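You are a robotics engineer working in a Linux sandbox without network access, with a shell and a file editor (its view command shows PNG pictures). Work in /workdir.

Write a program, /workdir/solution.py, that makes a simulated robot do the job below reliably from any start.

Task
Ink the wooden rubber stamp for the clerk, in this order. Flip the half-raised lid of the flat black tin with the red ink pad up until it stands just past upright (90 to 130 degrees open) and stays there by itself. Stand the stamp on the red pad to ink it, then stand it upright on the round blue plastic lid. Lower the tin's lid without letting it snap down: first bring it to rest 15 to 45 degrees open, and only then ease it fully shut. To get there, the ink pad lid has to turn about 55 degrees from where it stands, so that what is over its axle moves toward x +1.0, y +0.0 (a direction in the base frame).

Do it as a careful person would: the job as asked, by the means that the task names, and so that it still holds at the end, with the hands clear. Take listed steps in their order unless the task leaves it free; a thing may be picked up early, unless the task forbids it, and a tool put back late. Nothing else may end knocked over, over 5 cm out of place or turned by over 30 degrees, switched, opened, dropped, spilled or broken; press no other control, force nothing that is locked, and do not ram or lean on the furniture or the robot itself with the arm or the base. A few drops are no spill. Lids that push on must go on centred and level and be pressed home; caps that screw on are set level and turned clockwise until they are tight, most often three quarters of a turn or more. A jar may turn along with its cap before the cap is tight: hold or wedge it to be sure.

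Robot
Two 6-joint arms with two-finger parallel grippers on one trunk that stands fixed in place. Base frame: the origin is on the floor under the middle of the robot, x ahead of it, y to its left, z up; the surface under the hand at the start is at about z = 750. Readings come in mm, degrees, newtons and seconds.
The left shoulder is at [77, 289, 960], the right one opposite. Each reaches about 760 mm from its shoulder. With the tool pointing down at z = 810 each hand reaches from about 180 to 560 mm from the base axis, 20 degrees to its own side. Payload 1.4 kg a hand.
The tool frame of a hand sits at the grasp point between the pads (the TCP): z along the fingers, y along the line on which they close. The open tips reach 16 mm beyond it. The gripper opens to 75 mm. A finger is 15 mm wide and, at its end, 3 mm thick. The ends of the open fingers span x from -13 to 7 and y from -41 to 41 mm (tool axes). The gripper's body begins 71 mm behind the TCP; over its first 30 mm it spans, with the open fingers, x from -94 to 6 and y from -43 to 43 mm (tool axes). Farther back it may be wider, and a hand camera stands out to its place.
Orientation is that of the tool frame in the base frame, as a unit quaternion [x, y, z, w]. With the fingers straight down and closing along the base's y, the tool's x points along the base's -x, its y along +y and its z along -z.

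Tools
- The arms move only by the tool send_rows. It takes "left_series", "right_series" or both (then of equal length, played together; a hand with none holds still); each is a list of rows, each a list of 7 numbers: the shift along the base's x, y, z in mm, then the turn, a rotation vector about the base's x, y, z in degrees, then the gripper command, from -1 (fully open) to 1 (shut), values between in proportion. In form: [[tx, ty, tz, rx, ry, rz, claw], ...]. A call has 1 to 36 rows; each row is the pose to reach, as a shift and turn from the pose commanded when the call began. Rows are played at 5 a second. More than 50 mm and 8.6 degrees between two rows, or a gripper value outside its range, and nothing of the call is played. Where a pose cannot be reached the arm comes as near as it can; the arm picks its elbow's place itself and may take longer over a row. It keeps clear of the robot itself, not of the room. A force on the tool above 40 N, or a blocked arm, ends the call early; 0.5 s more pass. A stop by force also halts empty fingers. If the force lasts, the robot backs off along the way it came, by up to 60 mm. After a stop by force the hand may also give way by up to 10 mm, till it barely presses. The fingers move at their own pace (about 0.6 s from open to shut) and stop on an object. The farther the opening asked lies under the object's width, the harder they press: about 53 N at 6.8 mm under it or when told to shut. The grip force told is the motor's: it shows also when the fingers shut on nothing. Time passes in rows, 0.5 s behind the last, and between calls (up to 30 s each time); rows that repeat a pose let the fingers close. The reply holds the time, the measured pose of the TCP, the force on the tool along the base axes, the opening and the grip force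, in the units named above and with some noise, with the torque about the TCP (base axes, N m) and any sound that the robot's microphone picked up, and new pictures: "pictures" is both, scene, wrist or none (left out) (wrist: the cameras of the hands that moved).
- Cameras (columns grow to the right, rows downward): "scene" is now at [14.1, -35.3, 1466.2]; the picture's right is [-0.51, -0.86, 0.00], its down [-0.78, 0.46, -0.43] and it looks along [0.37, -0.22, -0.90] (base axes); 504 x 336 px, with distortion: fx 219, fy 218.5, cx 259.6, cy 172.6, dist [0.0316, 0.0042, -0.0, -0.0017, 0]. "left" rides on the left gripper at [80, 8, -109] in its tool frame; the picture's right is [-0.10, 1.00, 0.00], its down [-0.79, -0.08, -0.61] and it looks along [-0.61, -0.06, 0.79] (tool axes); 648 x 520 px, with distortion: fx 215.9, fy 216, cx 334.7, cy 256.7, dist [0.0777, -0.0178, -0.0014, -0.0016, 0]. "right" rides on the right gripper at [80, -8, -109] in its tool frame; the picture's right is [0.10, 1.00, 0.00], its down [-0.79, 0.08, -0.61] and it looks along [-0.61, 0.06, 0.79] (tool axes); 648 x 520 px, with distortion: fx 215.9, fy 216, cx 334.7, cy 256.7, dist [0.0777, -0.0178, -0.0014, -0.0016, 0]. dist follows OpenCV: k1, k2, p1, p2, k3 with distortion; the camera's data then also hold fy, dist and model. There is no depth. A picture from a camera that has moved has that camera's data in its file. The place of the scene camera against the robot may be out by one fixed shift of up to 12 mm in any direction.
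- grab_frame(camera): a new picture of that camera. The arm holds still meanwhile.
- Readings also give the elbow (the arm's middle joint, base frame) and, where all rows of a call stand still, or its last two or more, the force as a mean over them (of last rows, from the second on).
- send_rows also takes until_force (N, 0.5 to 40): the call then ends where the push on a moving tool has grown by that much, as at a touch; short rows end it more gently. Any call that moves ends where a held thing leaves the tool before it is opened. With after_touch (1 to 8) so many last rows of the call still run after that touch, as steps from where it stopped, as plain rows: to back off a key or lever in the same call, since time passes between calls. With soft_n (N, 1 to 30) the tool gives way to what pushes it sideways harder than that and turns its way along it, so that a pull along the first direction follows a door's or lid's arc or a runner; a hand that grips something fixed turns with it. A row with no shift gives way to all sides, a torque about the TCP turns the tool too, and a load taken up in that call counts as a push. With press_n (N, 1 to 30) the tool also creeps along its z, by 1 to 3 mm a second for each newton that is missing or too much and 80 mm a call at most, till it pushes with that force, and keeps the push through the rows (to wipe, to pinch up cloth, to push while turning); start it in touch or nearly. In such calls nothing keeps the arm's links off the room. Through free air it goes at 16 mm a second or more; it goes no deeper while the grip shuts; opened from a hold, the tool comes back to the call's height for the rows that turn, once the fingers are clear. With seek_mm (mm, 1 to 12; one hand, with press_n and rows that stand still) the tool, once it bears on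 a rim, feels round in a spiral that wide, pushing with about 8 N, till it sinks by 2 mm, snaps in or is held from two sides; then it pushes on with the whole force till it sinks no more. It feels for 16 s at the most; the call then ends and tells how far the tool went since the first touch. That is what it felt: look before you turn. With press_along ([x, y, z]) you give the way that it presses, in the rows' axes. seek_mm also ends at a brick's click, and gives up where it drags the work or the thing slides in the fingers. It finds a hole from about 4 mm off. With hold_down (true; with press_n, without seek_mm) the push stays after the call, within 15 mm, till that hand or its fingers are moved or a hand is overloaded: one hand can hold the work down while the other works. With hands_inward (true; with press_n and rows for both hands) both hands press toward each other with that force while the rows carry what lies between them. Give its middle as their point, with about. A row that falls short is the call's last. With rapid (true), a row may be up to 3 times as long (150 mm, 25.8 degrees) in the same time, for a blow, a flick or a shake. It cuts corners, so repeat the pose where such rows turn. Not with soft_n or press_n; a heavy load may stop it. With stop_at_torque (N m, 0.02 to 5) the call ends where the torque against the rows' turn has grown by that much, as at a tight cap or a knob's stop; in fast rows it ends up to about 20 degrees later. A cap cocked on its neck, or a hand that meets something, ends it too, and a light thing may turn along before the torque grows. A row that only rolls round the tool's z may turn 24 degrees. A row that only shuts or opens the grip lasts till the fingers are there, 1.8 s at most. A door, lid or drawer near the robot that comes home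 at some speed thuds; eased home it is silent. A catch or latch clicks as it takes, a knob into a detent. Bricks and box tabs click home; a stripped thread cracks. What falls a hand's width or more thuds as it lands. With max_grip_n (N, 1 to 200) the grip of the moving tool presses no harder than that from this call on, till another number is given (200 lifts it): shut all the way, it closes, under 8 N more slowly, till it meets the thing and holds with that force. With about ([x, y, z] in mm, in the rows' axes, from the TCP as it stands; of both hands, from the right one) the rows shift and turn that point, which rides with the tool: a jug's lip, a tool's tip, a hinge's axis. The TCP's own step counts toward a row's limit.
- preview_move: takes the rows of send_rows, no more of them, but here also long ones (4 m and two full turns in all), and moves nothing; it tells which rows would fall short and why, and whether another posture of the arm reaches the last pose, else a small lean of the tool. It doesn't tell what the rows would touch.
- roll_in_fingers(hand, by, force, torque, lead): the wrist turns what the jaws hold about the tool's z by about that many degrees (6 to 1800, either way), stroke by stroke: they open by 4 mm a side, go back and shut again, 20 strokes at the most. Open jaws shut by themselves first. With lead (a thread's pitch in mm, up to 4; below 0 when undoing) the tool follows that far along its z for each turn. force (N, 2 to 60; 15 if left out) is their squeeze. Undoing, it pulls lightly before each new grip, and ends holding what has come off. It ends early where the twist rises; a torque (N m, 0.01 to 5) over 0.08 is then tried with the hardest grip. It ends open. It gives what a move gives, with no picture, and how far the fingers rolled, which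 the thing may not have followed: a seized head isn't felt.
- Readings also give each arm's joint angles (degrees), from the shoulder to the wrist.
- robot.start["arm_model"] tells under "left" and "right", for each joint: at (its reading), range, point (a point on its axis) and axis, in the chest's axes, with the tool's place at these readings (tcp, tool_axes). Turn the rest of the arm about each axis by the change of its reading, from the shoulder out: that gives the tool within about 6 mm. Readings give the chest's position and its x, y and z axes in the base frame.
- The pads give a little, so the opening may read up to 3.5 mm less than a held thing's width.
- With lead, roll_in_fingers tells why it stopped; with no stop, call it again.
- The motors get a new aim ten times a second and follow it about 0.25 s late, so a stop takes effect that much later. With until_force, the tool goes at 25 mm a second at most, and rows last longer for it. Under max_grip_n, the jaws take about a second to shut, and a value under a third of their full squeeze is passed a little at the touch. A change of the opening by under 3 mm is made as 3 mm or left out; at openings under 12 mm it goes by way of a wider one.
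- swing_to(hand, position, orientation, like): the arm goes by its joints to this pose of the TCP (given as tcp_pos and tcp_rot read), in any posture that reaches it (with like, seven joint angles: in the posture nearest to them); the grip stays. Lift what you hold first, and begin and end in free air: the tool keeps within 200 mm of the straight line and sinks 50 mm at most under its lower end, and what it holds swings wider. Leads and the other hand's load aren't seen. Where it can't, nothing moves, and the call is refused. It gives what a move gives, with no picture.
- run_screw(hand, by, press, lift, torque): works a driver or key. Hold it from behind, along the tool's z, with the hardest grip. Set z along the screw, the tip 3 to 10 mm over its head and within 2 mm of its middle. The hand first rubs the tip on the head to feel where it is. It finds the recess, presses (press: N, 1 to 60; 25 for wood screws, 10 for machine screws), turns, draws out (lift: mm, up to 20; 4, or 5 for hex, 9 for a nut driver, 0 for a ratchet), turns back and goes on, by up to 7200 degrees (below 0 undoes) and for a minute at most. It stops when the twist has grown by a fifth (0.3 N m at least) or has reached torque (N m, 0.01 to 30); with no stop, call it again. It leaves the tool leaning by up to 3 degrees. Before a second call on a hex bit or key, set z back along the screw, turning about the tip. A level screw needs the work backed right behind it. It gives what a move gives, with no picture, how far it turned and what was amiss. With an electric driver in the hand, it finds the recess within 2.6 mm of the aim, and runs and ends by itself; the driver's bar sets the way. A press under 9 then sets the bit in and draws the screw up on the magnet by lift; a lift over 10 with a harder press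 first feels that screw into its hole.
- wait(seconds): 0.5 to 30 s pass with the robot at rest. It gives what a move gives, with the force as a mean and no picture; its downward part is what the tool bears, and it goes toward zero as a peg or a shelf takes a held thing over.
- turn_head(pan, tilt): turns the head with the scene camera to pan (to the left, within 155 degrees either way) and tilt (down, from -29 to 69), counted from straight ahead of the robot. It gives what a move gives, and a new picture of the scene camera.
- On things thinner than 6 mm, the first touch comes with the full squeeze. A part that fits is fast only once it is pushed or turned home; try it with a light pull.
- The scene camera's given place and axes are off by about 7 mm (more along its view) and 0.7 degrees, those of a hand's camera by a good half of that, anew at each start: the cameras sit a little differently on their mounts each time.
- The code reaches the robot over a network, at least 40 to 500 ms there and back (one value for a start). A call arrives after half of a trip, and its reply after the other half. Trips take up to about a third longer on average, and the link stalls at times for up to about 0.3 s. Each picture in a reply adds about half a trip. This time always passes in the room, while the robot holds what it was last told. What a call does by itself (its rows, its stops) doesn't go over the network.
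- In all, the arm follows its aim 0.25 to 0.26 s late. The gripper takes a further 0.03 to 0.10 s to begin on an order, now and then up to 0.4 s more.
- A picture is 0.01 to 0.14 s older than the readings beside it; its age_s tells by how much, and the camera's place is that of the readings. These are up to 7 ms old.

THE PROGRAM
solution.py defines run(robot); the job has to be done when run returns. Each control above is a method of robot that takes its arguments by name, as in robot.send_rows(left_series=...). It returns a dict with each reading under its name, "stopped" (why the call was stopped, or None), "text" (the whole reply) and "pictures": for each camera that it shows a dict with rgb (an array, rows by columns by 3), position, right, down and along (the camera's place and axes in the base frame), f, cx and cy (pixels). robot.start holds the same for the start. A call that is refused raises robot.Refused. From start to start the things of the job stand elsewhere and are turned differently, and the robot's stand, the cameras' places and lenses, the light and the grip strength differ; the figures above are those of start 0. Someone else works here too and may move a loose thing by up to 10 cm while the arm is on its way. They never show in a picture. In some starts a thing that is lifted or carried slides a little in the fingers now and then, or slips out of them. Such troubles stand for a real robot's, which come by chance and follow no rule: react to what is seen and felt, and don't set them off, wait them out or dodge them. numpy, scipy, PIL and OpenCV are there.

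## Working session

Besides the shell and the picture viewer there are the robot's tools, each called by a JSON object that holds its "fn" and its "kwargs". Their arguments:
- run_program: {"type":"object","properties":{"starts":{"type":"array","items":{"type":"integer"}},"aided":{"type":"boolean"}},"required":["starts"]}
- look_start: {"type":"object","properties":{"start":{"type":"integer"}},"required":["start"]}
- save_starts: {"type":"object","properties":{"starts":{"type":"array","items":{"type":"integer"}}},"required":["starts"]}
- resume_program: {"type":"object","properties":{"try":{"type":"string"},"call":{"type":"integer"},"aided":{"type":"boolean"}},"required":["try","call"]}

Start 0 reads:
time_s: 0.0
left_tcp_pos: [315.6, 107.8, 978.1]
left_tcp_rot: [0.001, 1.0, -0.005, 0.0]
left_ft_force: [-0.8, 0.7, -1.1]
left_moment: [-0.01, -0.02, 0.02]
left_grip_width: 75.0
left_grip_force: 0.1
left_joint angles: [32.5, 18.2, 0.0, 83.8, 77.6, 89.6, 32.4]
left_elbow: [145.9, 245.0, 1210.9]
right_tcp_pos: [304.5, -135.8, 969.9]
right_tcp_rot: [0.0, 1.0, 0.004, 0.002]
right_ft_force: [0.3, -0.3, -0.8]
right_moment: [-0.03, 0.01, 0.0]
right_grip_width: 75.0
right_grip_force: 0.0
right_joint angles: [29.4, 12.7, 0.0, 92.6, 74.2, 89.6, 29.4]
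right_elbow: [128.1, -261.9, 1216.8]
chest position: [0.0, 0.0, 959.7]
chest axes: [[1.0, -0.0002, 0.0], [0.0002, 1.0, 0.0], [0.0, 0.0, 1.0]]
head pan, tilt: [-30.4, 64.7]
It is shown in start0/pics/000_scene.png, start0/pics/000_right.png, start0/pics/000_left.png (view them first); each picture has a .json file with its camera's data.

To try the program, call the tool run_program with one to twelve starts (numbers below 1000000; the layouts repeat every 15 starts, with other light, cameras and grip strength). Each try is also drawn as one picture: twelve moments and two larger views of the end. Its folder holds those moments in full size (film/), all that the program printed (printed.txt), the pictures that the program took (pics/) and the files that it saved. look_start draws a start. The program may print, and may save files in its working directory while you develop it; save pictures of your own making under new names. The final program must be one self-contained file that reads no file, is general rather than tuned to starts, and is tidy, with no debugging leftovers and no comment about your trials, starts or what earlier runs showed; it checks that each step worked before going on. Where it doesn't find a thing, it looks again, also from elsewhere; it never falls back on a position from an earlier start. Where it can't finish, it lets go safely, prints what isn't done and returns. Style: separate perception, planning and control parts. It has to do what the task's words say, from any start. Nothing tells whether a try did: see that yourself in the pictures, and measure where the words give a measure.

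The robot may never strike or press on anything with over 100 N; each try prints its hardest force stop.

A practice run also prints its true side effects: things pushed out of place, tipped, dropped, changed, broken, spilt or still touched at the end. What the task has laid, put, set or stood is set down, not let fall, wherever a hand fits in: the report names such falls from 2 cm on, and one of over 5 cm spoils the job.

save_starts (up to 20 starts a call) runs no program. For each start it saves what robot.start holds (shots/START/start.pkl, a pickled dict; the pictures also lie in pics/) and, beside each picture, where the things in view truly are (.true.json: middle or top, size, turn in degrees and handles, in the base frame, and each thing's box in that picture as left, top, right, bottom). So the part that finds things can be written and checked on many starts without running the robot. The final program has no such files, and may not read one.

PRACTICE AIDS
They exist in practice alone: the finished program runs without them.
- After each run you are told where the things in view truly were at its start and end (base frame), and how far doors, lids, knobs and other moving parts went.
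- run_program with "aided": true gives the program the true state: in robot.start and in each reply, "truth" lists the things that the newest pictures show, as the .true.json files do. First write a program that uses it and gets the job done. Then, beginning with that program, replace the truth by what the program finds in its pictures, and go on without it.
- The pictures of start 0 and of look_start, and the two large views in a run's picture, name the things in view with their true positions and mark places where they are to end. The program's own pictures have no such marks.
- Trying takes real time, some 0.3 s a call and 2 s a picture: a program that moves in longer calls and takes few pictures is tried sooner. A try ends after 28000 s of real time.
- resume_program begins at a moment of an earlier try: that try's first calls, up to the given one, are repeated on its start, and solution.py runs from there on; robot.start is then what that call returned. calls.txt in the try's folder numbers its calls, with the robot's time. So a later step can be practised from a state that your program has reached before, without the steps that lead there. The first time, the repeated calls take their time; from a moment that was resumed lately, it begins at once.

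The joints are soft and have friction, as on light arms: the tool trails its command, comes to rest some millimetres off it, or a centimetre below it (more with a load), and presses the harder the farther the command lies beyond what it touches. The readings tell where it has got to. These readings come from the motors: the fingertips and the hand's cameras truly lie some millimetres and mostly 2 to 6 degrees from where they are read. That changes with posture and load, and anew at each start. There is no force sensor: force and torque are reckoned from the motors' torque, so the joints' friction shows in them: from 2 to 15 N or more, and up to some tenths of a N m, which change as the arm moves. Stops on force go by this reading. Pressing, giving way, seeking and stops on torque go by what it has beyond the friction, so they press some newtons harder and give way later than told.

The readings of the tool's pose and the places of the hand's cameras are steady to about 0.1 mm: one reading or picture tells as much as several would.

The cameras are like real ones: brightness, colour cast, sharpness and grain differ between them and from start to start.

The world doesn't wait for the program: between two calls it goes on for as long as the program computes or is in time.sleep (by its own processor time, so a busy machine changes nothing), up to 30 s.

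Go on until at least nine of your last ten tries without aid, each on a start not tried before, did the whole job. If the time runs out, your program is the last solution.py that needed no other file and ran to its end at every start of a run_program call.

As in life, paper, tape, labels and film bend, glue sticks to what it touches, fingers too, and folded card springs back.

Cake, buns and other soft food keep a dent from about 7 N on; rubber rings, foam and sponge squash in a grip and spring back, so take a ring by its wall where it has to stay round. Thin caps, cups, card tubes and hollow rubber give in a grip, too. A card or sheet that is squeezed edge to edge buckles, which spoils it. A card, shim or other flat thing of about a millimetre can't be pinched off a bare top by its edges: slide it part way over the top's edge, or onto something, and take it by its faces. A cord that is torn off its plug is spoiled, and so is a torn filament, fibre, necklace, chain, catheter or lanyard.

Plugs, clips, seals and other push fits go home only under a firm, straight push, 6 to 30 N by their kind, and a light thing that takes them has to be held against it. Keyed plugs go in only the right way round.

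```bash
cd /workdir; ls -laR . | head -50; cat start0/pics/*.json; nproc; free -g; python3 -V
```

```text
.:
total 16
drwxr-xr-x  4 agent agent 4096 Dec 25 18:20 .
drwxr-xr-x 22 root  root  4096 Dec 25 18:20 ..
drwxr-xr-x  2 agent agent 4096 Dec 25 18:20 pics
drwxr-xr-x  3 agent agent 4096 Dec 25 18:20 start0

./pics:
total 8
drwxr-xr-x 2 agent agent 4096 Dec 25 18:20 .
drwxr-xr-x 4 agent agent 4096 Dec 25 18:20 ..

./start0:
total 12
drwxr-xr-x 3 agent agent 4096 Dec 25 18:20 .
drwxr-xr-x 4 agent agent 4096 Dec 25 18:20 ..
drwxr-xr-x 2 agent agent 4096 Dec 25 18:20 pics

./start0/pics:
total 1244
drwxr-xr-x 2 agent agent   4096 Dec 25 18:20 .
drwxr-xr-x 3 agent agent   4096 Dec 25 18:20 ..
-rw-r--r-- 1 agent agent    278 Jan  1  1970 000_left.json
-rw-r--r-- 1 agent agent 458072 Jan  1  1970 000_left.png
-rw-r--r-- 1 agent agent    277 Jan  1  1970 000_right.json
-rw-r--r-- 1 agent agent 483530 Jan  1  1970 000_right.png
-rw-r--r-- 1 agent agent    270 Jan  1  1970 000_scene.json
-rw-r--r-- 1 agent agent 303778 Jan  1  1970 000_scene.png
{"position": [234.9, 116.7, 1086.7], "right": [0.1006, 0.9949, -0.0095], "down": [0.7856, -0.0735, 0.6144], "along": [0.6106, -0.0693, -0.7889], "f": 215.9, "cx": 334.7, "cy": 256.7, "fy": 216.0, "dist": [0.0777, -0.0178, -0.0014, -0.0016, 0], "model": "radial", "age_s": 0.047}{"position": [224.2, -145.0, 1078.6], "right": [-0.0954, 0.9954, 0.0083], "down": [0.7843, 0.0701, 0.6164], "along": [0.6131, 0.0653, -0.7874], "f": 215.9, "cx": 334.7, "cy": 256.7, "fy": 216.0, "dist": [0.0777, -0.0178, -0.0014, -0.0016, 0], "model": "radial", "age_s": 0.026}{"position": [14.1, -35.3, 1466.2], "right": [-0.5061, -0.8625, 0.0], "down": [-0.7795, 0.4574, -0.428], "along": [0.3692, -0.2166, -0.9038], "f": 219.0, "cx": 259.6, "cy": 172.6, "fy": 218.5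, "dist": [0.0316, 0.0042, -0.0, -0.0017, 0], "model": "radial", "age_s": 0.04}2
               total        used        free      shared  buff/cache   available
Mem:               3           0           3           0           0           3
Swap:              0           0           0
Python 3.13.15
```

View /workdir/start0/pics/000_scene.png

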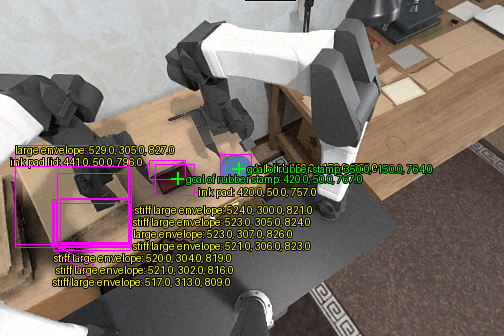

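View /workdir/start0/pics/000_right.png

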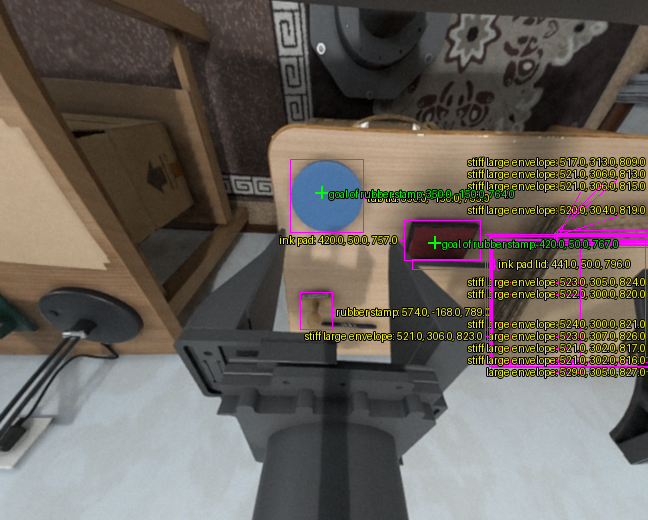

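View /workdir/start0/pics/000_left.png

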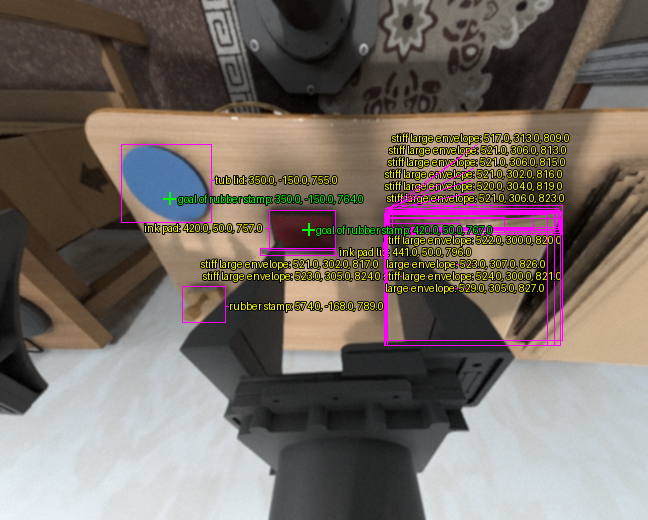

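{"fn": "save_starts", "kwargs": {"starts": [0,1,2,3,4,5,6,7,8,9,10,11,12,13,14]}}

```text
shots/0: start.pkl, pics/000_scene.true.json, pics/000_right.true.json, pics/000_left.true.json
shots/1: start.pkl, pics/000_scene.true.json, pics/000_right.true.json, pics/000_left.true.json
shots/2: start.pkl, pics/000_scene.true.json, pics/000_right.true.json, pics/000_left.true.json
shots/3: start.pkl, pics/000_scene.true.json, pics/000_right.true.json, pics/000_left.true.json
shots/4: start.pkl, pics/000_scene.true.json, pics/000_right.true.json, pics/000_left.true.json
shots/5: start.pkl, pics/000_scene.true.json, pics/000_right.true.json, pics/000_left.true.json
shots/6: start.pkl, pics/000_scene.true.json, pics/000_right.true.json, pics/000_left.true.json
shots/7: start.pkl, pics/000_scene.true.json, pics/000_right.true.json, pics/000_left.true.json
shots/8: start.pkl, pics/000_scene.true.json, pics/000_right.true.json, pics/000_left.true.json
shots/9: start.pkl, pics/000_scene.true.json, pics/000_right.true.json, pics/000_left.true.json
shots/10: start.pkl, pics/000_scene.true.json, pics/000_right.true.json, pics/000_left.true.json
shots/11: start.pkl, pics/000_scene.true.json, pics/000_right.true.json, pics/000_left.true.json
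shots/12: start.pkl, pics/000_scene.true.json, pics/000_right.true.json, pics/000_left.true.json
shots/13: start.pkl, pics/000_scene.true.json, pics/000_right.true.json, pics/000_left.true.json
shots/14: start.pkl, pics/000_scene.true.json, pics/000_right.true.json, pics/000_left.true.json
```

```bash
cd /workdir; ls -R shots/0; cat shots/0/pics/000_right.true.json; echo; python3 -c "
import pickle,numpy as np
d=pickle.load(open('shots/0/start.pkl','rb'))
for k,v in d.items():
    if k=='pictures':
        for c,p in v.items(): print(c,{a:(b if a!='rgb' else b.shape) for a,b in p.items()})
    else: print(k,':',v)
"; pip list 2>/dev/null
```

```text
shots/0:
pics
start.pkl

shots/0/pics:
000_left.json
000_left.png
000_left.true.json
000_right.json
000_right.png
000_right.true.json
000_scene.json
000_scene.png
000_scene.true.json
{"time_s": 0.0, "things": [{"name": "ink pad lid", "centre": [441.0, 50.0, 796.0], "handles": [[419.0, 50.0, 825.0]], "moves": "turns", "axis": [0.0, 1.0, 0.0], "pivot": [457.0, 50.0, 762.0], "now": 54.9, "shut_open": [0.0, 180.0], "box": [412, 259, 494, 269]}, {"name": "rubber stamp", "centre": [574.0, -168.0, 789.0], "size": [64.0, 30.0, 78.0], "yaw": -83.0, "tilt": 0, "foot_top_z": [750.0, 828.0], "box": [300, 292, 332, 329]}, {"name": "ink pad", "centre": [420.0, 50.0, 757.0], "size": [110.0, 72.0, 14.0], "yaw": -90.0, "tilt": 0, "foot_top_z": [750.0, 764.0], "box": [404, 220, 480, 260]}, {"name": "tub lid", "centre": [350.0, -150.0, 755.0], "size": [113.0, 112.0, 11.0], "yaw": -90.0, "tilt": 0, "foot_top_z": [750.0, 761.0], "box": [290, 159, 363, 232]}, {"name": "stiff large envelope", "centre": [522.0, 300.0, 820.0], "size": [209.0, 306.0, 1.0], "yaw": -82.0, "tilt": 0, "foot_top_z": [819.0, 821.0], "box": [490, 236, 675, 357]}, {"name":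 "stiff large envelope", "centre": [524.0, 300.0, 821.0], "size": [209.0, 306.0, 1.0], "yaw": -82.0, "tilt": 0, "foot_top_z": [821.0, 822.0], "box": [485, 245, 580, 364]}, {"name": "stiff large envelope", "centre": [523.0, 305.0, 824.0], "size": [209.0, 306.0, 1.0], "yaw": -82.0, "tilt": 0, "foot_top_z": [823.0, 825.0], "box": [489, 239, 678, 366]}, {"name": "large envelope", "centre": [523.0, 307.0, 826.0], "corners": [[691.0, 229.0, 826.0], [656.0, 435.0, 826.0], [355.0, 384.0, 826.0], [389.0, 178.0, 826.0]], "top_z": 827.0, "own_corners": [[355.0, 384.0, 826.0], [389.0, 178.0, 826.0], [691.0, 229.0, 826.0], [656.0, 435.0, 826.0]], "lies_open": 1.0, "box": [492, 240, 678, 367]}, {"name": "stiff large envelope", "centre": [521.0, 306.0, 823.0], "size": [209.0, 306.0, 1.0], "yaw": -82.0, "tilt": 0, "foot_top_z": [822.0, 824.0], "box": [489, 236, 678, 366]}, {"name": "stiff large envelope", "centre": [520.0, 304.0, 819.0], "size": [209.0, 306.0, 1.0], "yaw": -82.0, "tilt": 0, "foot_top_z": [818.0, 820.0], "box": [556, 235, 678, 247]}, {"name": "stiff large envelope", "centre": [521.0, 302.0, 817.0], "size": [209.0, 306.0, 1.0], "yaw": -82.0, "tilt": 0, "foot_top_z": [816.0, 818.0], "box": [487, 239, 645, 361]}, {"name": "stiff large envelope", "centre": [521.0, 302.0, 816.0], "size": [209.0, 306.0, 1.0], "yaw": -82.0, "tilt": 0, "foot_top_z": [815.0, 817.0], "box": [485, 234, 678, 362]}, {"name": "large envelope", "centre": [529.0, 305.0, 827.0], "corners": [[697.0, 227.0, 829.0], [663.0, 433.0, 826.0], [361.0, 383.0, 829.0], [396.0, 177.0, 827.0]], "top_z": 830.0, "own_corners": [[361.0, 383.0, 829.0], [396.0, 177.0, 827.0], [697.0, 227.0, 829.0], [663.0, 433.0, 826.0]], "lies_open": 1.0, "box": [491, 245, 678, 371]}, {"name": "stiff large envelope", "centre": [521.0, 306.0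, 815.0], "size": [209.0, 306.0, 1.0], "yaw": -82.0, "tilt": 0, "foot_top_z": [814.0, 816.0], "box": [556, 239, 605, 244]}, {"name": "stiff large envelope", "centre": [521.0, 306.0, 813.0], "size": [209.0, 306.0, 1.0], "yaw": -82.0, "tilt": 0, "foot_top_z": [812.0, 814.0], "box": [554, 233, 678, 244]}, {"name": "stiff large envelope", "centre": [517.0, 313.0, 809.0], "size": [209.0, 306.0, 1.0], "yaw": -82.0, "tilt": 0, "foot_top_z": [808.0, 810.0], "box": [557, 230, 678, 242]}]}
stopped : None
text : time_s: 0.0
left_tcp_pos: [315.6, 107.8, 978.1]
left_tcp_rot: [0.001, 1.0, -0.005, 0.0]
left_ft_force: [-0.8, 0.7, -1.1]
left_moment: [-0.01, -0.02, 0.02]
left_grip_width: 75.0
left_grip_force: 0.1
left_joint angles: [32.5, 18.2, 0.0, 83.8, 77.6, 89.6, 32.4]
left_elbow: [145.9, 245.0, 1210.9]
right_tcp_pos: [304.5, -135.8, 969.9]
right_tcp_rot: [0.0, 1.0, 0.004, 0.002]
right_ft_force: [0.3, -0.3, -0.8]
right_moment: [-0.03, 0.01, 0.0]
right_grip_width: 75.0
right_grip_force: 0.0
right_joint angles: [29.4, 12.7, 0.0, 92.6, 74.2, 89.6, 29.4]
right_elbow: [128.1, -261.9, 1216.8]
chest position: [0.0, 0.0, 959.7]
chest axes: [[1.0, -0.0002, 0.0], [0.0002, 1.0, 0.0], [0.0, 0.0, 1.0]]
head pan, tilt: [-30.4, 64.7]
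time_s : 0.0
left_tcp_pos : [315.6, 107.8, 978.1]
left_tcp_rot : [0.001, 1.0, -0.005, 0.0]
left_ft_force : [-0.8, 0.7, -1.1]
left_moment : [-0.01, -0.02, 0.02]
left_grip_width : 75.0
left_grip_force : 0.1
left_joint angles : [32.5, 18.2, 0.0, 83.8, 77.6, 89.6, 32.4]
left_elbow : [145.9, 245.0, 1210.9]
right_tcp_pos : [304.5, -135.8, 969.9]
right_tcp_rot : [0.0, 1.0, 0.004, 0.002]
right_ft_force : [0.3, -0.3, -0.8]
right_moment : [-0.03, 0.01, 0.0]
right_grip_width : 75.0
right_grip_force : 0.0
right_joint angles : [29.4, 12.7, 0.0, 92.6, 74.2, 89.6, 29.4]
right_elbow : [128.1, -261.9, 1216.8]
chest position : [0.0, 0.0, 959.7]
chest axes : [[1.0, -0.0002, 0.0], [0.0002, 1.0, 0.0], [0.0, 0.0, 1.0]]
head pan, tilt : [-30.4, 64.7]
scene {'position': array([  14.1,  -35.3, 1466.2]), 'right': array([-0.5061, -0.8625,  0.    ]), 'down': array([-0.7795,  0.4574, -0.428 ]), 'along': array([ 0.3692, -0.2166, -0.9038]), 'f': 219.0, 'cx': 259.6, 'cy': 172.6, 'fy': 218.5, 'dist': array([ 0.0316,  0.0042, -0.    , -0.0017,  0.    ]), 'model': 'radial', 'age_s': 0.04, 'rgb': (336, 504, 3)}
right {'position': array([ 224.2, -145. , 1078.6]), 'right': array([-0.0954,  0.9954,  0.0083]), 'down': array([0.7843, 0.0701, 0.6164]), 'along': array([ 0.6131,  0.0653, -0.7874]), 'f': 215.9, 'cx': 334.7, 'cy': 256.7, 'fy': 216.0, 'dist': array([ 0.0777, -0.0178, -0.0014, -0.0016,  0.    ]), 'model': 'radial', 'age_s': 0.026, 'rgb': (520, 648, 3)}
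left {'position': array([ 234.9,  116.7, 1086.7]), 'right': array([ 0.1006,  0.9949, -0.0095]), 'down': array([ 0.7856, -0.0735,  0.6144]), 'along': array([ 0.6106, -0.0693, -0.7889]), 'f': 215.9, 'cx': 334.7, 'cy': 256.7, 'fy': 216.0, 'dist': array([ 0.0777, -0.0178, -0.0014, -0.0016,  0.    ]), 'model': 'radial', 'age_s': 0.047, 'rgb': (520, 648, 3)}
arm_model : {'left': {'at': [32.47, 18.21, 0.0, 83.82, 77.65, 89.55, 32.41], 'range': [[-148.0, 173.0], [-88.0, 118.0], [0.0, 0.0], [2.0, 175.0], [-88.0, 88.0], [2.0, 178.0], [-118.0, 118.0]], 'point': [[60.0, 300.0, -40.9], [76.9, 289.2, 0.0], [76.9, 289.2, 0.0], [146.4, 245.0, 250.8], [359.2, 109.6, 258.4], [392.9, 88.2, 184.6], [359.6, 109.1, 149.1]], 'axis': [[0.0, 0.0, -1.0], [0.5368, 0.8437, 0.0], [0.0, 0.0, 0.0], [0.5368, 0.8437, 0.0], [0.5368, 0.8437, 0.0], [0.8437, -0.5368, 0.0057], [-0.0006, 0.0096, 1.0]], 'slides': [False, False, False, False, False, False, False], 'tcp': [315.6, 107.9, 18.1], 'tool_axes': [[-1.0, 0.001, -0.0006], [0.001, 1.0, -0.0096], [0.0006, -0.0096, -1.0]]}, 'right': {'at': [29.44, 12.74, 0.0, 92.61, 74.24, 89.63, 29.44], 'range': [[-148.0, 173.0], [-88.0, 118.0], [0.0, 0.0], [2.0, 175.0], [-88.0, 88.0], [2.0, 178.0], [-118.0, 118.0]], 'point': [[60.0, -300.0, -40.9], [77.4, -290.1, 0.0], [77.4, -290.1, 0.0], [128.1, -261.5, 257.5], [347.7, -137.6, 250.5], [382.6, -118.0, 176.8], [348.3, -137.1, 141.2]], 'axis': [[0.0, 0.0, 1.0], [-0.4915, 0.8709, 0.0], [0.0, 0.0, 0.0], [-0.4915, 0.8709, 0.0], [-0.4915, 0.8709, 0.0], [-0.8709, -0.4914, -0.007], [0.003, 0.009, -1.0]], 'slides': [False, False, False, False, False, False, False], 'tcp': [304.7, -135.9, 10.1], 'tool_axes': [[-1.0, 0.0001, -0.003], [0.0001, 1.0, 0.009], [0.003, 0.009, -1.0]]}}
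```

```bash
cd /workdir; mkdir -p dev view; cat > dev/summ.py <<'E'
import pickle,json,numpy as np,sys,cv2
starts=[int(a) for a in sys.argv[1:]] or range(15)
for s in starts:
    d=pickle.load(open(f'shots/{s}/start.pkl','rb'))
    th={}
    for c in ['scene','left','right']:
        for t in json.load(open(f'shots/{s}/pics/000_{c}.true.json'))['things']:
            th.setdefault(t['name'],t)
    print('==',s,'L',d['left_tcp_pos'],'R',d['right_tcp_pos'],'head',d['head pan, tilt'],'chest',d['chest position'], d['chest axes'][0])
    for n,t in th.items():
        if 'envelope' in n: print('   ',n,t['centre']); continue
        print('   ',{k:v for k,v in t.items() if k!='box'})
E
python3 dev/summ.py
python3 - <<'E'
import pickle,numpy as np,cv2
for g in range(3):
    rows=[]
    for s in range(g*5,g*5+5):
        d=pickle.load(open(f'/workdir/shots/{s}/start.pkl','rb'))
        ims=[cv2.resize(d['pictures'][c]['rgb'],(int(d['pictures'][c]['rgb'].shape[1]*400/d['pictures'][c]['rgb'].shape[0]),400)) for c in ['scene','left','right']]
        rows.append(np.hstack(ims))
    cv2.imwrite(f'/workdir/view/all{g}.png',np.vstack(rows)[:,:,::-1])
E
```

```text
== 0 L [315.6, 107.8, 978.1] R [304.5, -135.8, 969.9] head [-30.4, 64.7] chest [0.0, 0.0, 959.7] [1.0, -0.0002, 0.0]
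    {'name': 'ink pad lid', 'centre': [441.0, 50.0, 796.0], 'handles': [[419.0, 50.0, 825.0]], 'moves': 'turns', 'axis': [0.0, 1.0, 0.0], 'pivot': [457.0, 50.0, 762.0], 'now': 54.9, 'shut_open': [0.0, 180.0]}
    {'name': 'rubber stamp', 'centre': [574.0, -168.0, 789.0], 'size': [64.0, 30.0, 78.0], 'yaw': -83.0, 'tilt': 0, 'foot_top_z': [750.0, 828.0]}
    {'name': 'ink pad', 'centre': [420.0, 50.0, 757.0], 'size': [110.0, 72.0, 14.0], 'yaw': -90.0, 'tilt': 0, 'foot_top_z': [750.0, 764.0]}
    {'name': 'tub lid', 'centre': [350.0, -150.0, 755.0], 'size': [113.0, 112.0, 11.0], 'yaw': -90.0, 'tilt': 0, 'foot_top_z': [750.0, 761.0]}
    stiff large envelope [522.0, 300.0, 820.0]
    large envelope [523.0, 307.0, 826.0]
== 1 L [331.4, 215.2, 946.8] R [271.3, -25.2, 947.0] head [-2.4, 63.2] chest [0.1, 0.1, 960.2] [1.0, -0.0002, 0.0]
    {'name': 'ink pad lid', 'centre': [441.0, 150.0, 796.0], 'handles': [[419.0, 150.0, 825.0]], 'moves': 'turns', 'axis': [0.0, 1.0, 0.0], 'pivot': [457.0, 150.0, 762.0], 'now': 54.9, 'shut_open': [0.0, 180.0]}
    {'name': 'rubber stamp', 'centre': [516.0, -66.0, 789.0], 'size': [64.0, 30.0, 78.0], 'yaw': 51.0, 'tilt': 0, 'foot_top_z': [750.0, 828.0]}
    {'name': 'ink pad', 'centre': [420.0, 150.0, 757.0], 'size': [110.0, 72.0, 14.0], 'yaw': -90.0, 'tilt': 0, 'foot_top_z': [750.0, 764.0]}
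    {'name': 'tub lid', 'centre': [350.0, -50.0, 755.0], 'size': [113.0, 112.0, 11.0], 'yaw': -90.0, 'tilt': 0, 'foot_top_z': [750.0, 761.0]}
    stiff large envelope [522.0, 400.0, 820.0]
    large envelope [523.0, 407.0, 826.0]
== 2 L [309.7, 246.2, 999.2] R [262.5, -72.4, 988.2] head [15.6, 65.0] chest [0.0, 0.0, 960.1] [1.0, -0.0002, 0.0]
    {'name': 'ink pad lid', 'centre': [491.0, 150.0, 796.0], 'handles': [[469.0, 150.0, 825.0]], 'moves': 'turns', 'axis': [0.0, 1.0, 0.0], 'pivot': [507.0, 150.0, 762.0], 'now': 54.9, 'shut_open': [0.0, 180.0]}
    {'name': 'rubber stamp', 'centre': [644.0, -21.0, 789.0], 'size': [64.0, 30.0, 78.0], 'yaw': 98.0, 'tilt': 0, 'foot_top_z': [750.0, 828.0]}
    {'name': 'ink pad', 'centre': [470.0, 150.0, 757.0], 'size': [110.0, 72.0, 14.0], 'yaw': -90.0, 'tilt': 0, 'foot_top_z': [750.0, 764.0]}
    {'name': 'tub lid', 'centre': [400.0, -50.0, 755.0], 'size': [113.0, 112.0, 11.0], 'yaw': -90.0, 'tilt': 0, 'foot_top_z': [750.0, 761.0]}
    stiff large envelope [572.0, 400.0, 820.0]
    large envelope [573.0, 407.0, 826.0]
== 3 L [364.5, 207.6, 947.2] R [324.5, -79.8, 946.9] head [8.5, 68.8] chest [0.0, -0.1, 960.0] [1.0, -0.0002, 0.0]
    {'name': 'ink pad lid', 'centre': [441.0, 100.0, 796.0], 'handles': [[419.0, 100.0, 825.0]], 'moves': 'turns', 'axis': [0.0, 1.0, 0.0], 'pivot': [457.0, 100.0, 762.0], 'now': 54.9, 'shut_open': [0.0, 180.0]}
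    {'name': 'rubber stamp', 'centre': [460.0, -16.0, 789.0], 'size': [64.0, 30.0, 78.0], 'yaw': 158.0, 'tilt': 0, 'foot_top_z': [750.0, 828.0]}
    {'name': 'ink pad', 'centre': [420.0, 100.0, 757.0], 'size': [110.0, 72.0, 14.0], 'yaw': -90.0, 'tilt': 0, 'foot_top_z': [750.0, 764.0]}
    {'name': 'tub lid', 'centre': [350.0, -100.0, 755.0], 'size': [113.0, 112.0, 11.0], 'yaw': -90.0, 'tilt': 0, 'foot_top_z': [750.0, 761.0]}
    stiff large envelope [522.0, 350.0, 820.0]
    large envelope [523.0, 357.0, 826.0]
== 4 L [307.8, 128.4, 970.6] R [313.1, -114.5, 982.6] head [-19.7, 55.9] chest [0.1, -0.1, 960.0] [1.0, -0.0002, 0.0]
    {'name': 'ink pad lid', 'centre': [541.0, 50.0, 796.0], 'handles': [[519.0, 50.0, 825.0]], 'moves': 'turns', 'axis': [0.0, 1.0, 0.0], 'pivot': [557.0, 50.0, 762.0], 'now': 54.9, 'shut_open': [0.0, 180.0]}
    {'name': 'rubber stamp', 'centre': [625.0, -200.0, 789.0], 'size': [64.0, 30.0, 78.0], 'yaw': -24.0, 'tilt': 0, 'foot_top_z': [750.0, 828.0]}
    {'name': 'ink pad', 'centre': [520.0, 50.0, 757.0], 'size': [110.0, 72.0, 14.0], 'yaw': -90.0, 'tilt': 0, 'foot_top_z': [750.0, 764.0]}
    {'name': 'tub lid', 'centre': [450.0, -150.0, 755.0], 'size': [113.0, 112.0, 11.0], 'yaw': -90.0, 'tilt': 0, 'foot_top_z': [750.0, 761.0]}
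    stiff large envelope [622.0, 300.0, 820.0]
    large envelope [623.0, 307.0, 826.0]
== 5 L [322.0, 226.0, 974.2] R [267.8, -57.5, 991.6] head [-15.6, 50.0] chest [0.0, 0.2, 960.1] [1.0, -0.0002, 0.0]
    {'name': 'ink pad lid', 'centre': [541.0, 150.0, 796.0], 'handles': [[519.0, 150.0, 825.0]], 'moves': 'turns', 'axis': [0.0, 1.0, 0.0], 'pivot': [557.0, 150.0, 762.0], 'now': 54.9, 'shut_open': [0.0, 180.0]}
    {'name': 'rubber stamp', 'centre': [611.0, 83.0, 789.0], 'size': [64.0, 30.0, 78.0], 'yaw': 110.0, 'tilt': 0, 'foot_top_z': [750.0, 828.0]}
    {'name': 'ink pad', 'centre': [520.0, 150.0, 757.0], 'size': [110.0, 72.0, 14.0], 'yaw': -90.0, 'tilt': 0, 'foot_top_z': [750.0, 764.0]}
    {'name': 'tub lid', 'centre': [450.0, -50.0, 755.0], 'size': [113.0, 112.0, 11.0], 'yaw': -90.0, 'tilt': 0, 'foot_top_z': [750.0, 761.0]}
    stiff large envelope [622.0, 400.0, 820.0]
    large envelope [623.0, 407.0, 826.0]
== 6 L [296.4, 150.6, 974.1] R [321.1, -95.0, 947.1] head [-18.3, 48.6] chest [-0.1, 0.1, 960.0] [1.0, -0.0002, 0.0]
    {'name': 'ink pad lid', 'centre': [491.0, 100.0, 796.0], 'handles': [[469.0, 100.0, 825.0]], 'moves': 'turns', 'axis': [0.0, 1.0, 0.0], 'pivot': [507.0, 100.0, 762.0], 'now': 54.9, 'shut_open': [0.0, 180.0]}
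    {'name': 'rubber stamp', 'centre': [586.0, -43.0, 789.0], 'size': [64.0, 30.0, 78.0], 'yaw': -138.0, 'tilt': 0, 'foot_top_z': [750.0, 828.0]}
    {'name': 'ink pad', 'centre': [470.0, 100.0, 757.0], 'size': [110.0, 72.0, 14.0], 'yaw': -90.0, 'tilt': 0, 'foot_top_z': [750.0, 764.0]}
    {'name': 'tub lid', 'centre': [400.0, -100.0, 755.0], 'size': [113.0, 112.0, 11.0], 'yaw': -90.0, 'tilt': 0, 'foot_top_z': [750.0, 761.0]}
    stiff large envelope [572.0, 350.0, 820.0]
    large envelope [573.0, 357.0, 826.0]
== 7 L [354.4, 176.9, 947.2] R [297.6, -149.2, 1017.1] head [13.5, 56.0] chest [-0.1, 0.1, 959.9] [1.0, -0.0002, 0.0]
    {'name': 'ink pad lid', 'centre': [491.0, 50.0, 796.0], 'handles': [[469.0, 50.0, 825.0]], 'moves': 'turns', 'axis': [0.0, 1.0, 0.0], 'pivot': [507.0, 50.0, 762.0], 'now': 54.9, 'shut_open': [0.0, 180.0]}
    {'name': 'rubber stamp', 'centre': [599.0, -131.0, 789.0], 'size': [64.0, 30.0, 78.0], 'yaw': 155.0, 'tilt': 0, 'foot_top_z': [750.0, 828.0]}
    {'name': 'ink pad', 'centre': [470.0, 50.0, 757.0], 'size': [110.0, 72.0, 14.0], 'yaw': -90.0, 'tilt': 0, 'foot_top_z': [750.0, 764.0]}
    {'name': 'tub lid', 'centre': [400.0, -150.0, 755.0], 'size': [113.0, 112.0, 11.0], 'yaw': -90.0, 'tilt': 0, 'foot_top_z': [750.0, 761.0]}
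    stiff large envelope [572.0, 300.0, 820.0]
    large envelope [573.0, 307.0, 826.0]
== 8 L [299.1, 146.2, 1011.6] R [267.3, -53.1, 947.1] head [17.5, 62.9] chest [-0.1, -0.1, 960.0] [1.0, -0.0002, 0.0]
    {'name': 'ink pad lid', 'centre': [441.0, 100.0, 796.0], 'handles': [[419.0, 100.0, 825.0]], 'moves': 'turns', 'axis': [0.0, 1.0, 0.0], 'pivot': [457.0, 100.0, 762.0], 'now': 54.9, 'shut_open': [0.0, 180.0]}
    {'name': 'rubber stamp', 'centre': [522.0, -55.0, 789.0], 'size': [64.0, 30.0, 78.0], 'yaw': 35.0, 'tilt': 0, 'foot_top_z': [750.0, 828.0]}
    {'name': 'ink pad', 'centre': [420.0, 100.0, 757.0], 'size': [110.0, 72.0, 14.0], 'yaw': -90.0, 'tilt': 0, 'foot_top_z': [750.0, 764.0]}
    {'name': 'tub lid', 'centre': [350.0, -100.0, 755.0], 'size': [113.0, 112.0, 11.0], 'yaw': -90.0, 'tilt': 0, 'foot_top_z': [750.0, 761.0]}
    stiff large envelope [522.0, 350.0, 820.0]
    large envelope [523.0, 357.0, 826.0]
== 9 L [344.2, 264.7, 946.5] R [268.9, -46.3, 946.8] head [-1.1, 48.5] chest [-0.1, -0.1, 959.9] [1.0, -0.0002, 0.0]
    {'name': 'ink pad lid', 'centre': [491.0, 150.0, 796.0], 'handles': [[469.0, 150.0, 825.0]], 'moves': 'turns', 'axis': [0.0, 1.0, 0.0], 'pivot': [507.0, 150.0, 762.0], 'now': 54.9, 'shut_open': [0.0, 180.0]}
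    {'name': 'rubber stamp', 'centre': [562.0, 66.0, 789.0], 'size': [64.0, 30.0, 78.0], 'yaw': -101.0, 'tilt': 0, 'foot_top_z': [750.0, 828.0]}
    {'name': 'ink pad', 'centre': [470.0, 150.0, 757.0], 'size': [110.0, 72.0, 14.0], 'yaw': -90.0, 'tilt': 0, 'foot_top_z': [750.0, 764.0]}
    {'name': 'tub lid', 'centre': [400.0, -50.0, 755.0], 'size': [113.0, 112.0, 11.0], 'yaw': -90.0, 'tilt': 0, 'foot_top_z': [750.0, 761.0]}
    stiff large envelope [572.0, 400.0, 820.0]
    large envelope [573.0, 407.0, 826.0]
== 10 L [354.0, 173.5, 947.0] R [318.0, -97.5, 947.0] head [14.5, 68.8] chest [-0.2, -0.0, 959.9] [1.0, 0.0, 0.0]
    {'name': 'ink pad lid', 'centre': [441.0, 100.0, 796.0], 'handles': [[419.0, 100.0, 825.0]], 'moves': 'turns', 'axis': [0.0, 1.0, 0.0], 'pivot': [457.0, 100.0, 762.0], 'now': 54.9, 'shut_open': [0.0, 180.0]}
    {'name': 'rubber stamp', 'centre': [553.0, -89.0, 789.0], 'size': [64.0, 30.0, 78.0], 'yaw': -113.0, 'tilt': 0, 'foot_top_z': [750.0, 828.0]}
    {'name': 'ink pad', 'centre': [420.0, 100.0, 757.0], 'size': [110.0, 72.0, 14.0], 'yaw': -90.0, 'tilt': 0, 'foot_top_z': [750.0, 764.0]}
    {'name': 'tub lid', 'centre': [350.0, -100.0, 755.0], 'size': [113.0, 112.0, 11.0], 'yaw': -90.0, 'tilt': 0, 'foot_top_z': [750.0, 761.0]}
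    stiff large envelope [522.0, 351.0, 820.0]
    large envelope [523.0, 357.0, 826.0]
== 11 L [372.9, 218.0, 947.3] R [364.2, -153.3, 947.2] head [0.2, 58.4] chest [-0.2, -0.1, 959.9] [1.0, -0.0002, 0.0]
    {'name': 'ink pad lid', 'centre': [541.0, 50.0, 796.0], 'handles': [[519.0, 50.0, 825.0]], 'moves': 'turns', 'axis': [0.0, 1.0, 0.0], 'pivot': [557.0, 50.0, 762.0], 'now': 54.9, 'shut_open': [0.0, 180.0]}
    {'name': 'rubber stamp', 'centre': [643.0, -62.0, 789.0], 'size': [64.0, 30.0, 78.0], 'yaw': -43.0, 'tilt': 0, 'foot_top_z': [750.0, 828.0]}
    {'name': 'ink pad', 'centre': [520.0, 50.0, 757.0], 'size': [110.0, 72.0, 14.0], 'yaw': -90.0, 'tilt': 0, 'foot_top_z': [750.0, 764.0]}
    {'name': 'tub lid', 'centre': [450.0, -150.0, 755.0], 'size': [113.0, 112.0, 11.0], 'yaw': -90.0, 'tilt': 0, 'foot_top_z': [750.0, 761.0]}
    stiff large envelope [621.0, 306.0, 823.0]
    large envelope [623.0, 307.0, 826.0]
== 12 L [382.0, 219.8, 946.9] R [258.6, -85.0, 1019.1] head [16.5, 59.5] chest [0.1, -0.0, 960.2] [1.0, -0.0002, 0.0]
    {'name': 'ink pad lid', 'centre': [491.0, 50.0, 796.0], 'handles': [[469.0, 50.0, 825.0]], 'moves': 'turns', 'axis': [0.0, 1.0, 0.0], 'pivot': [507.0, 50.0, 762.0], 'now': 54.9, 'shut_open': [0.0, 180.0]}
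    {'name': 'rubber stamp', 'centre': [564.0, -101.0, 789.0], 'size': [64.0, 30.0, 78.0], 'yaw': -119.0, 'tilt': 0, 'foot_top_z': [750.0, 828.0]}
    {'name': 'ink pad', 'centre': [470.0, 50.0, 757.0], 'size': [110.0, 72.0, 14.0], 'yaw': -90.0, 'tilt': 0, 'foot_top_z': [750.0, 764.0]}
    {'name': 'tub lid', 'centre': [400.0, -150.0, 755.0], 'size': [113.0, 112.0, 11.0], 'yaw': -90.0, 'tilt': 0, 'foot_top_z': [750.0, 761.0]}
    large envelope [573.0, 307.0, 826.0]
    stiff large envelope [571.0, 306.0, 823.0]
== 13 L [355.4, 299.3, 946.9] R [273.3, -20.1, 947.0] head [10.2, 60.2] chest [0.0, -0.0, 960.0] [1.0, -0.0002, 0.0]
    {'name': 'ink pad lid', 'centre': [491.0, 150.0, 796.0], 'handles': [[469.0, 150.0, 825.0]], 'moves': 'turns', 'axis': [0.0, 1.0, 0.0], 'pivot': [507.0, 150.0, 762.0], 'now': 54.9, 'shut_open': [0.0, 180.0]}
    {'name': 'rubber stamp', 'centre': [610.0, 62.0, 789.0], 'size': [64.0, 30.0, 78.0], 'yaw': -160.0, 'tilt': 0, 'foot_top_z': [750.0, 828.0]}
    {'name': 'ink pad', 'centre': [470.0, 150.0, 757.0], 'size': [110.0, 72.0, 14.0], 'yaw': -90.0, 'tilt': 0, 'foot_top_z': [750.0, 764.0]}
    {'name': 'tub lid', 'centre': [400.0, -50.0, 755.0], 'size': [113.0, 112.0, 11.0], 'yaw': -90.0, 'tilt': 0, 'foot_top_z': [750.0, 761.0]}
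    stiff large envelope [572.0, 400.0, 820.0]
    large envelope [573.0, 407.0, 826.0]
== 14 L [332.9, 205.7, 946.0] R [268.5, -48.5, 946.4] head [9.1, 47.2] chest [-0.0, -0.1, 960.1] [1.0, -0.0002, 0.0]
    {'name': 'ink pad lid', 'centre': [541.0, 150.0, 796.0], 'handles': [[519.0, 150.0, 825.0]], 'moves': 'turns', 'axis': [0.0, 1.0, 0.0], 'pivot': [557.0, 150.0, 762.0], 'now': 54.9, 'shut_open': [0.0, 180.0]}
    {'name': 'rubber stamp', 'centre': [673.0, 4.0, 789.0], 'size': [64.0, 30.0, 78.0], 'yaw': -83.0, 'tilt': 0, 'foot_top_z': [750.0, 828.0]}
    {'name': 'ink pad', 'centre': [520.0, 150.0, 757.0], 'size': [110.0, 72.0, 14.0], 'yaw': -90.0, 'tilt': 0, 'foot_top_z': [750.0, 764.0]}
    {'name': 'tub lid', 'centre': [450.0, -50.0, 755.0], 'size': [113.0, 112.0, 11.0], 'yaw': -90.0, 'tilt': 0, 'foot_top_z': [750.0, 761.0]}
    stiff large envelope [622.0, 400.0, 820.0]
    large envelope [623.0, 407.0, 826.0]
```

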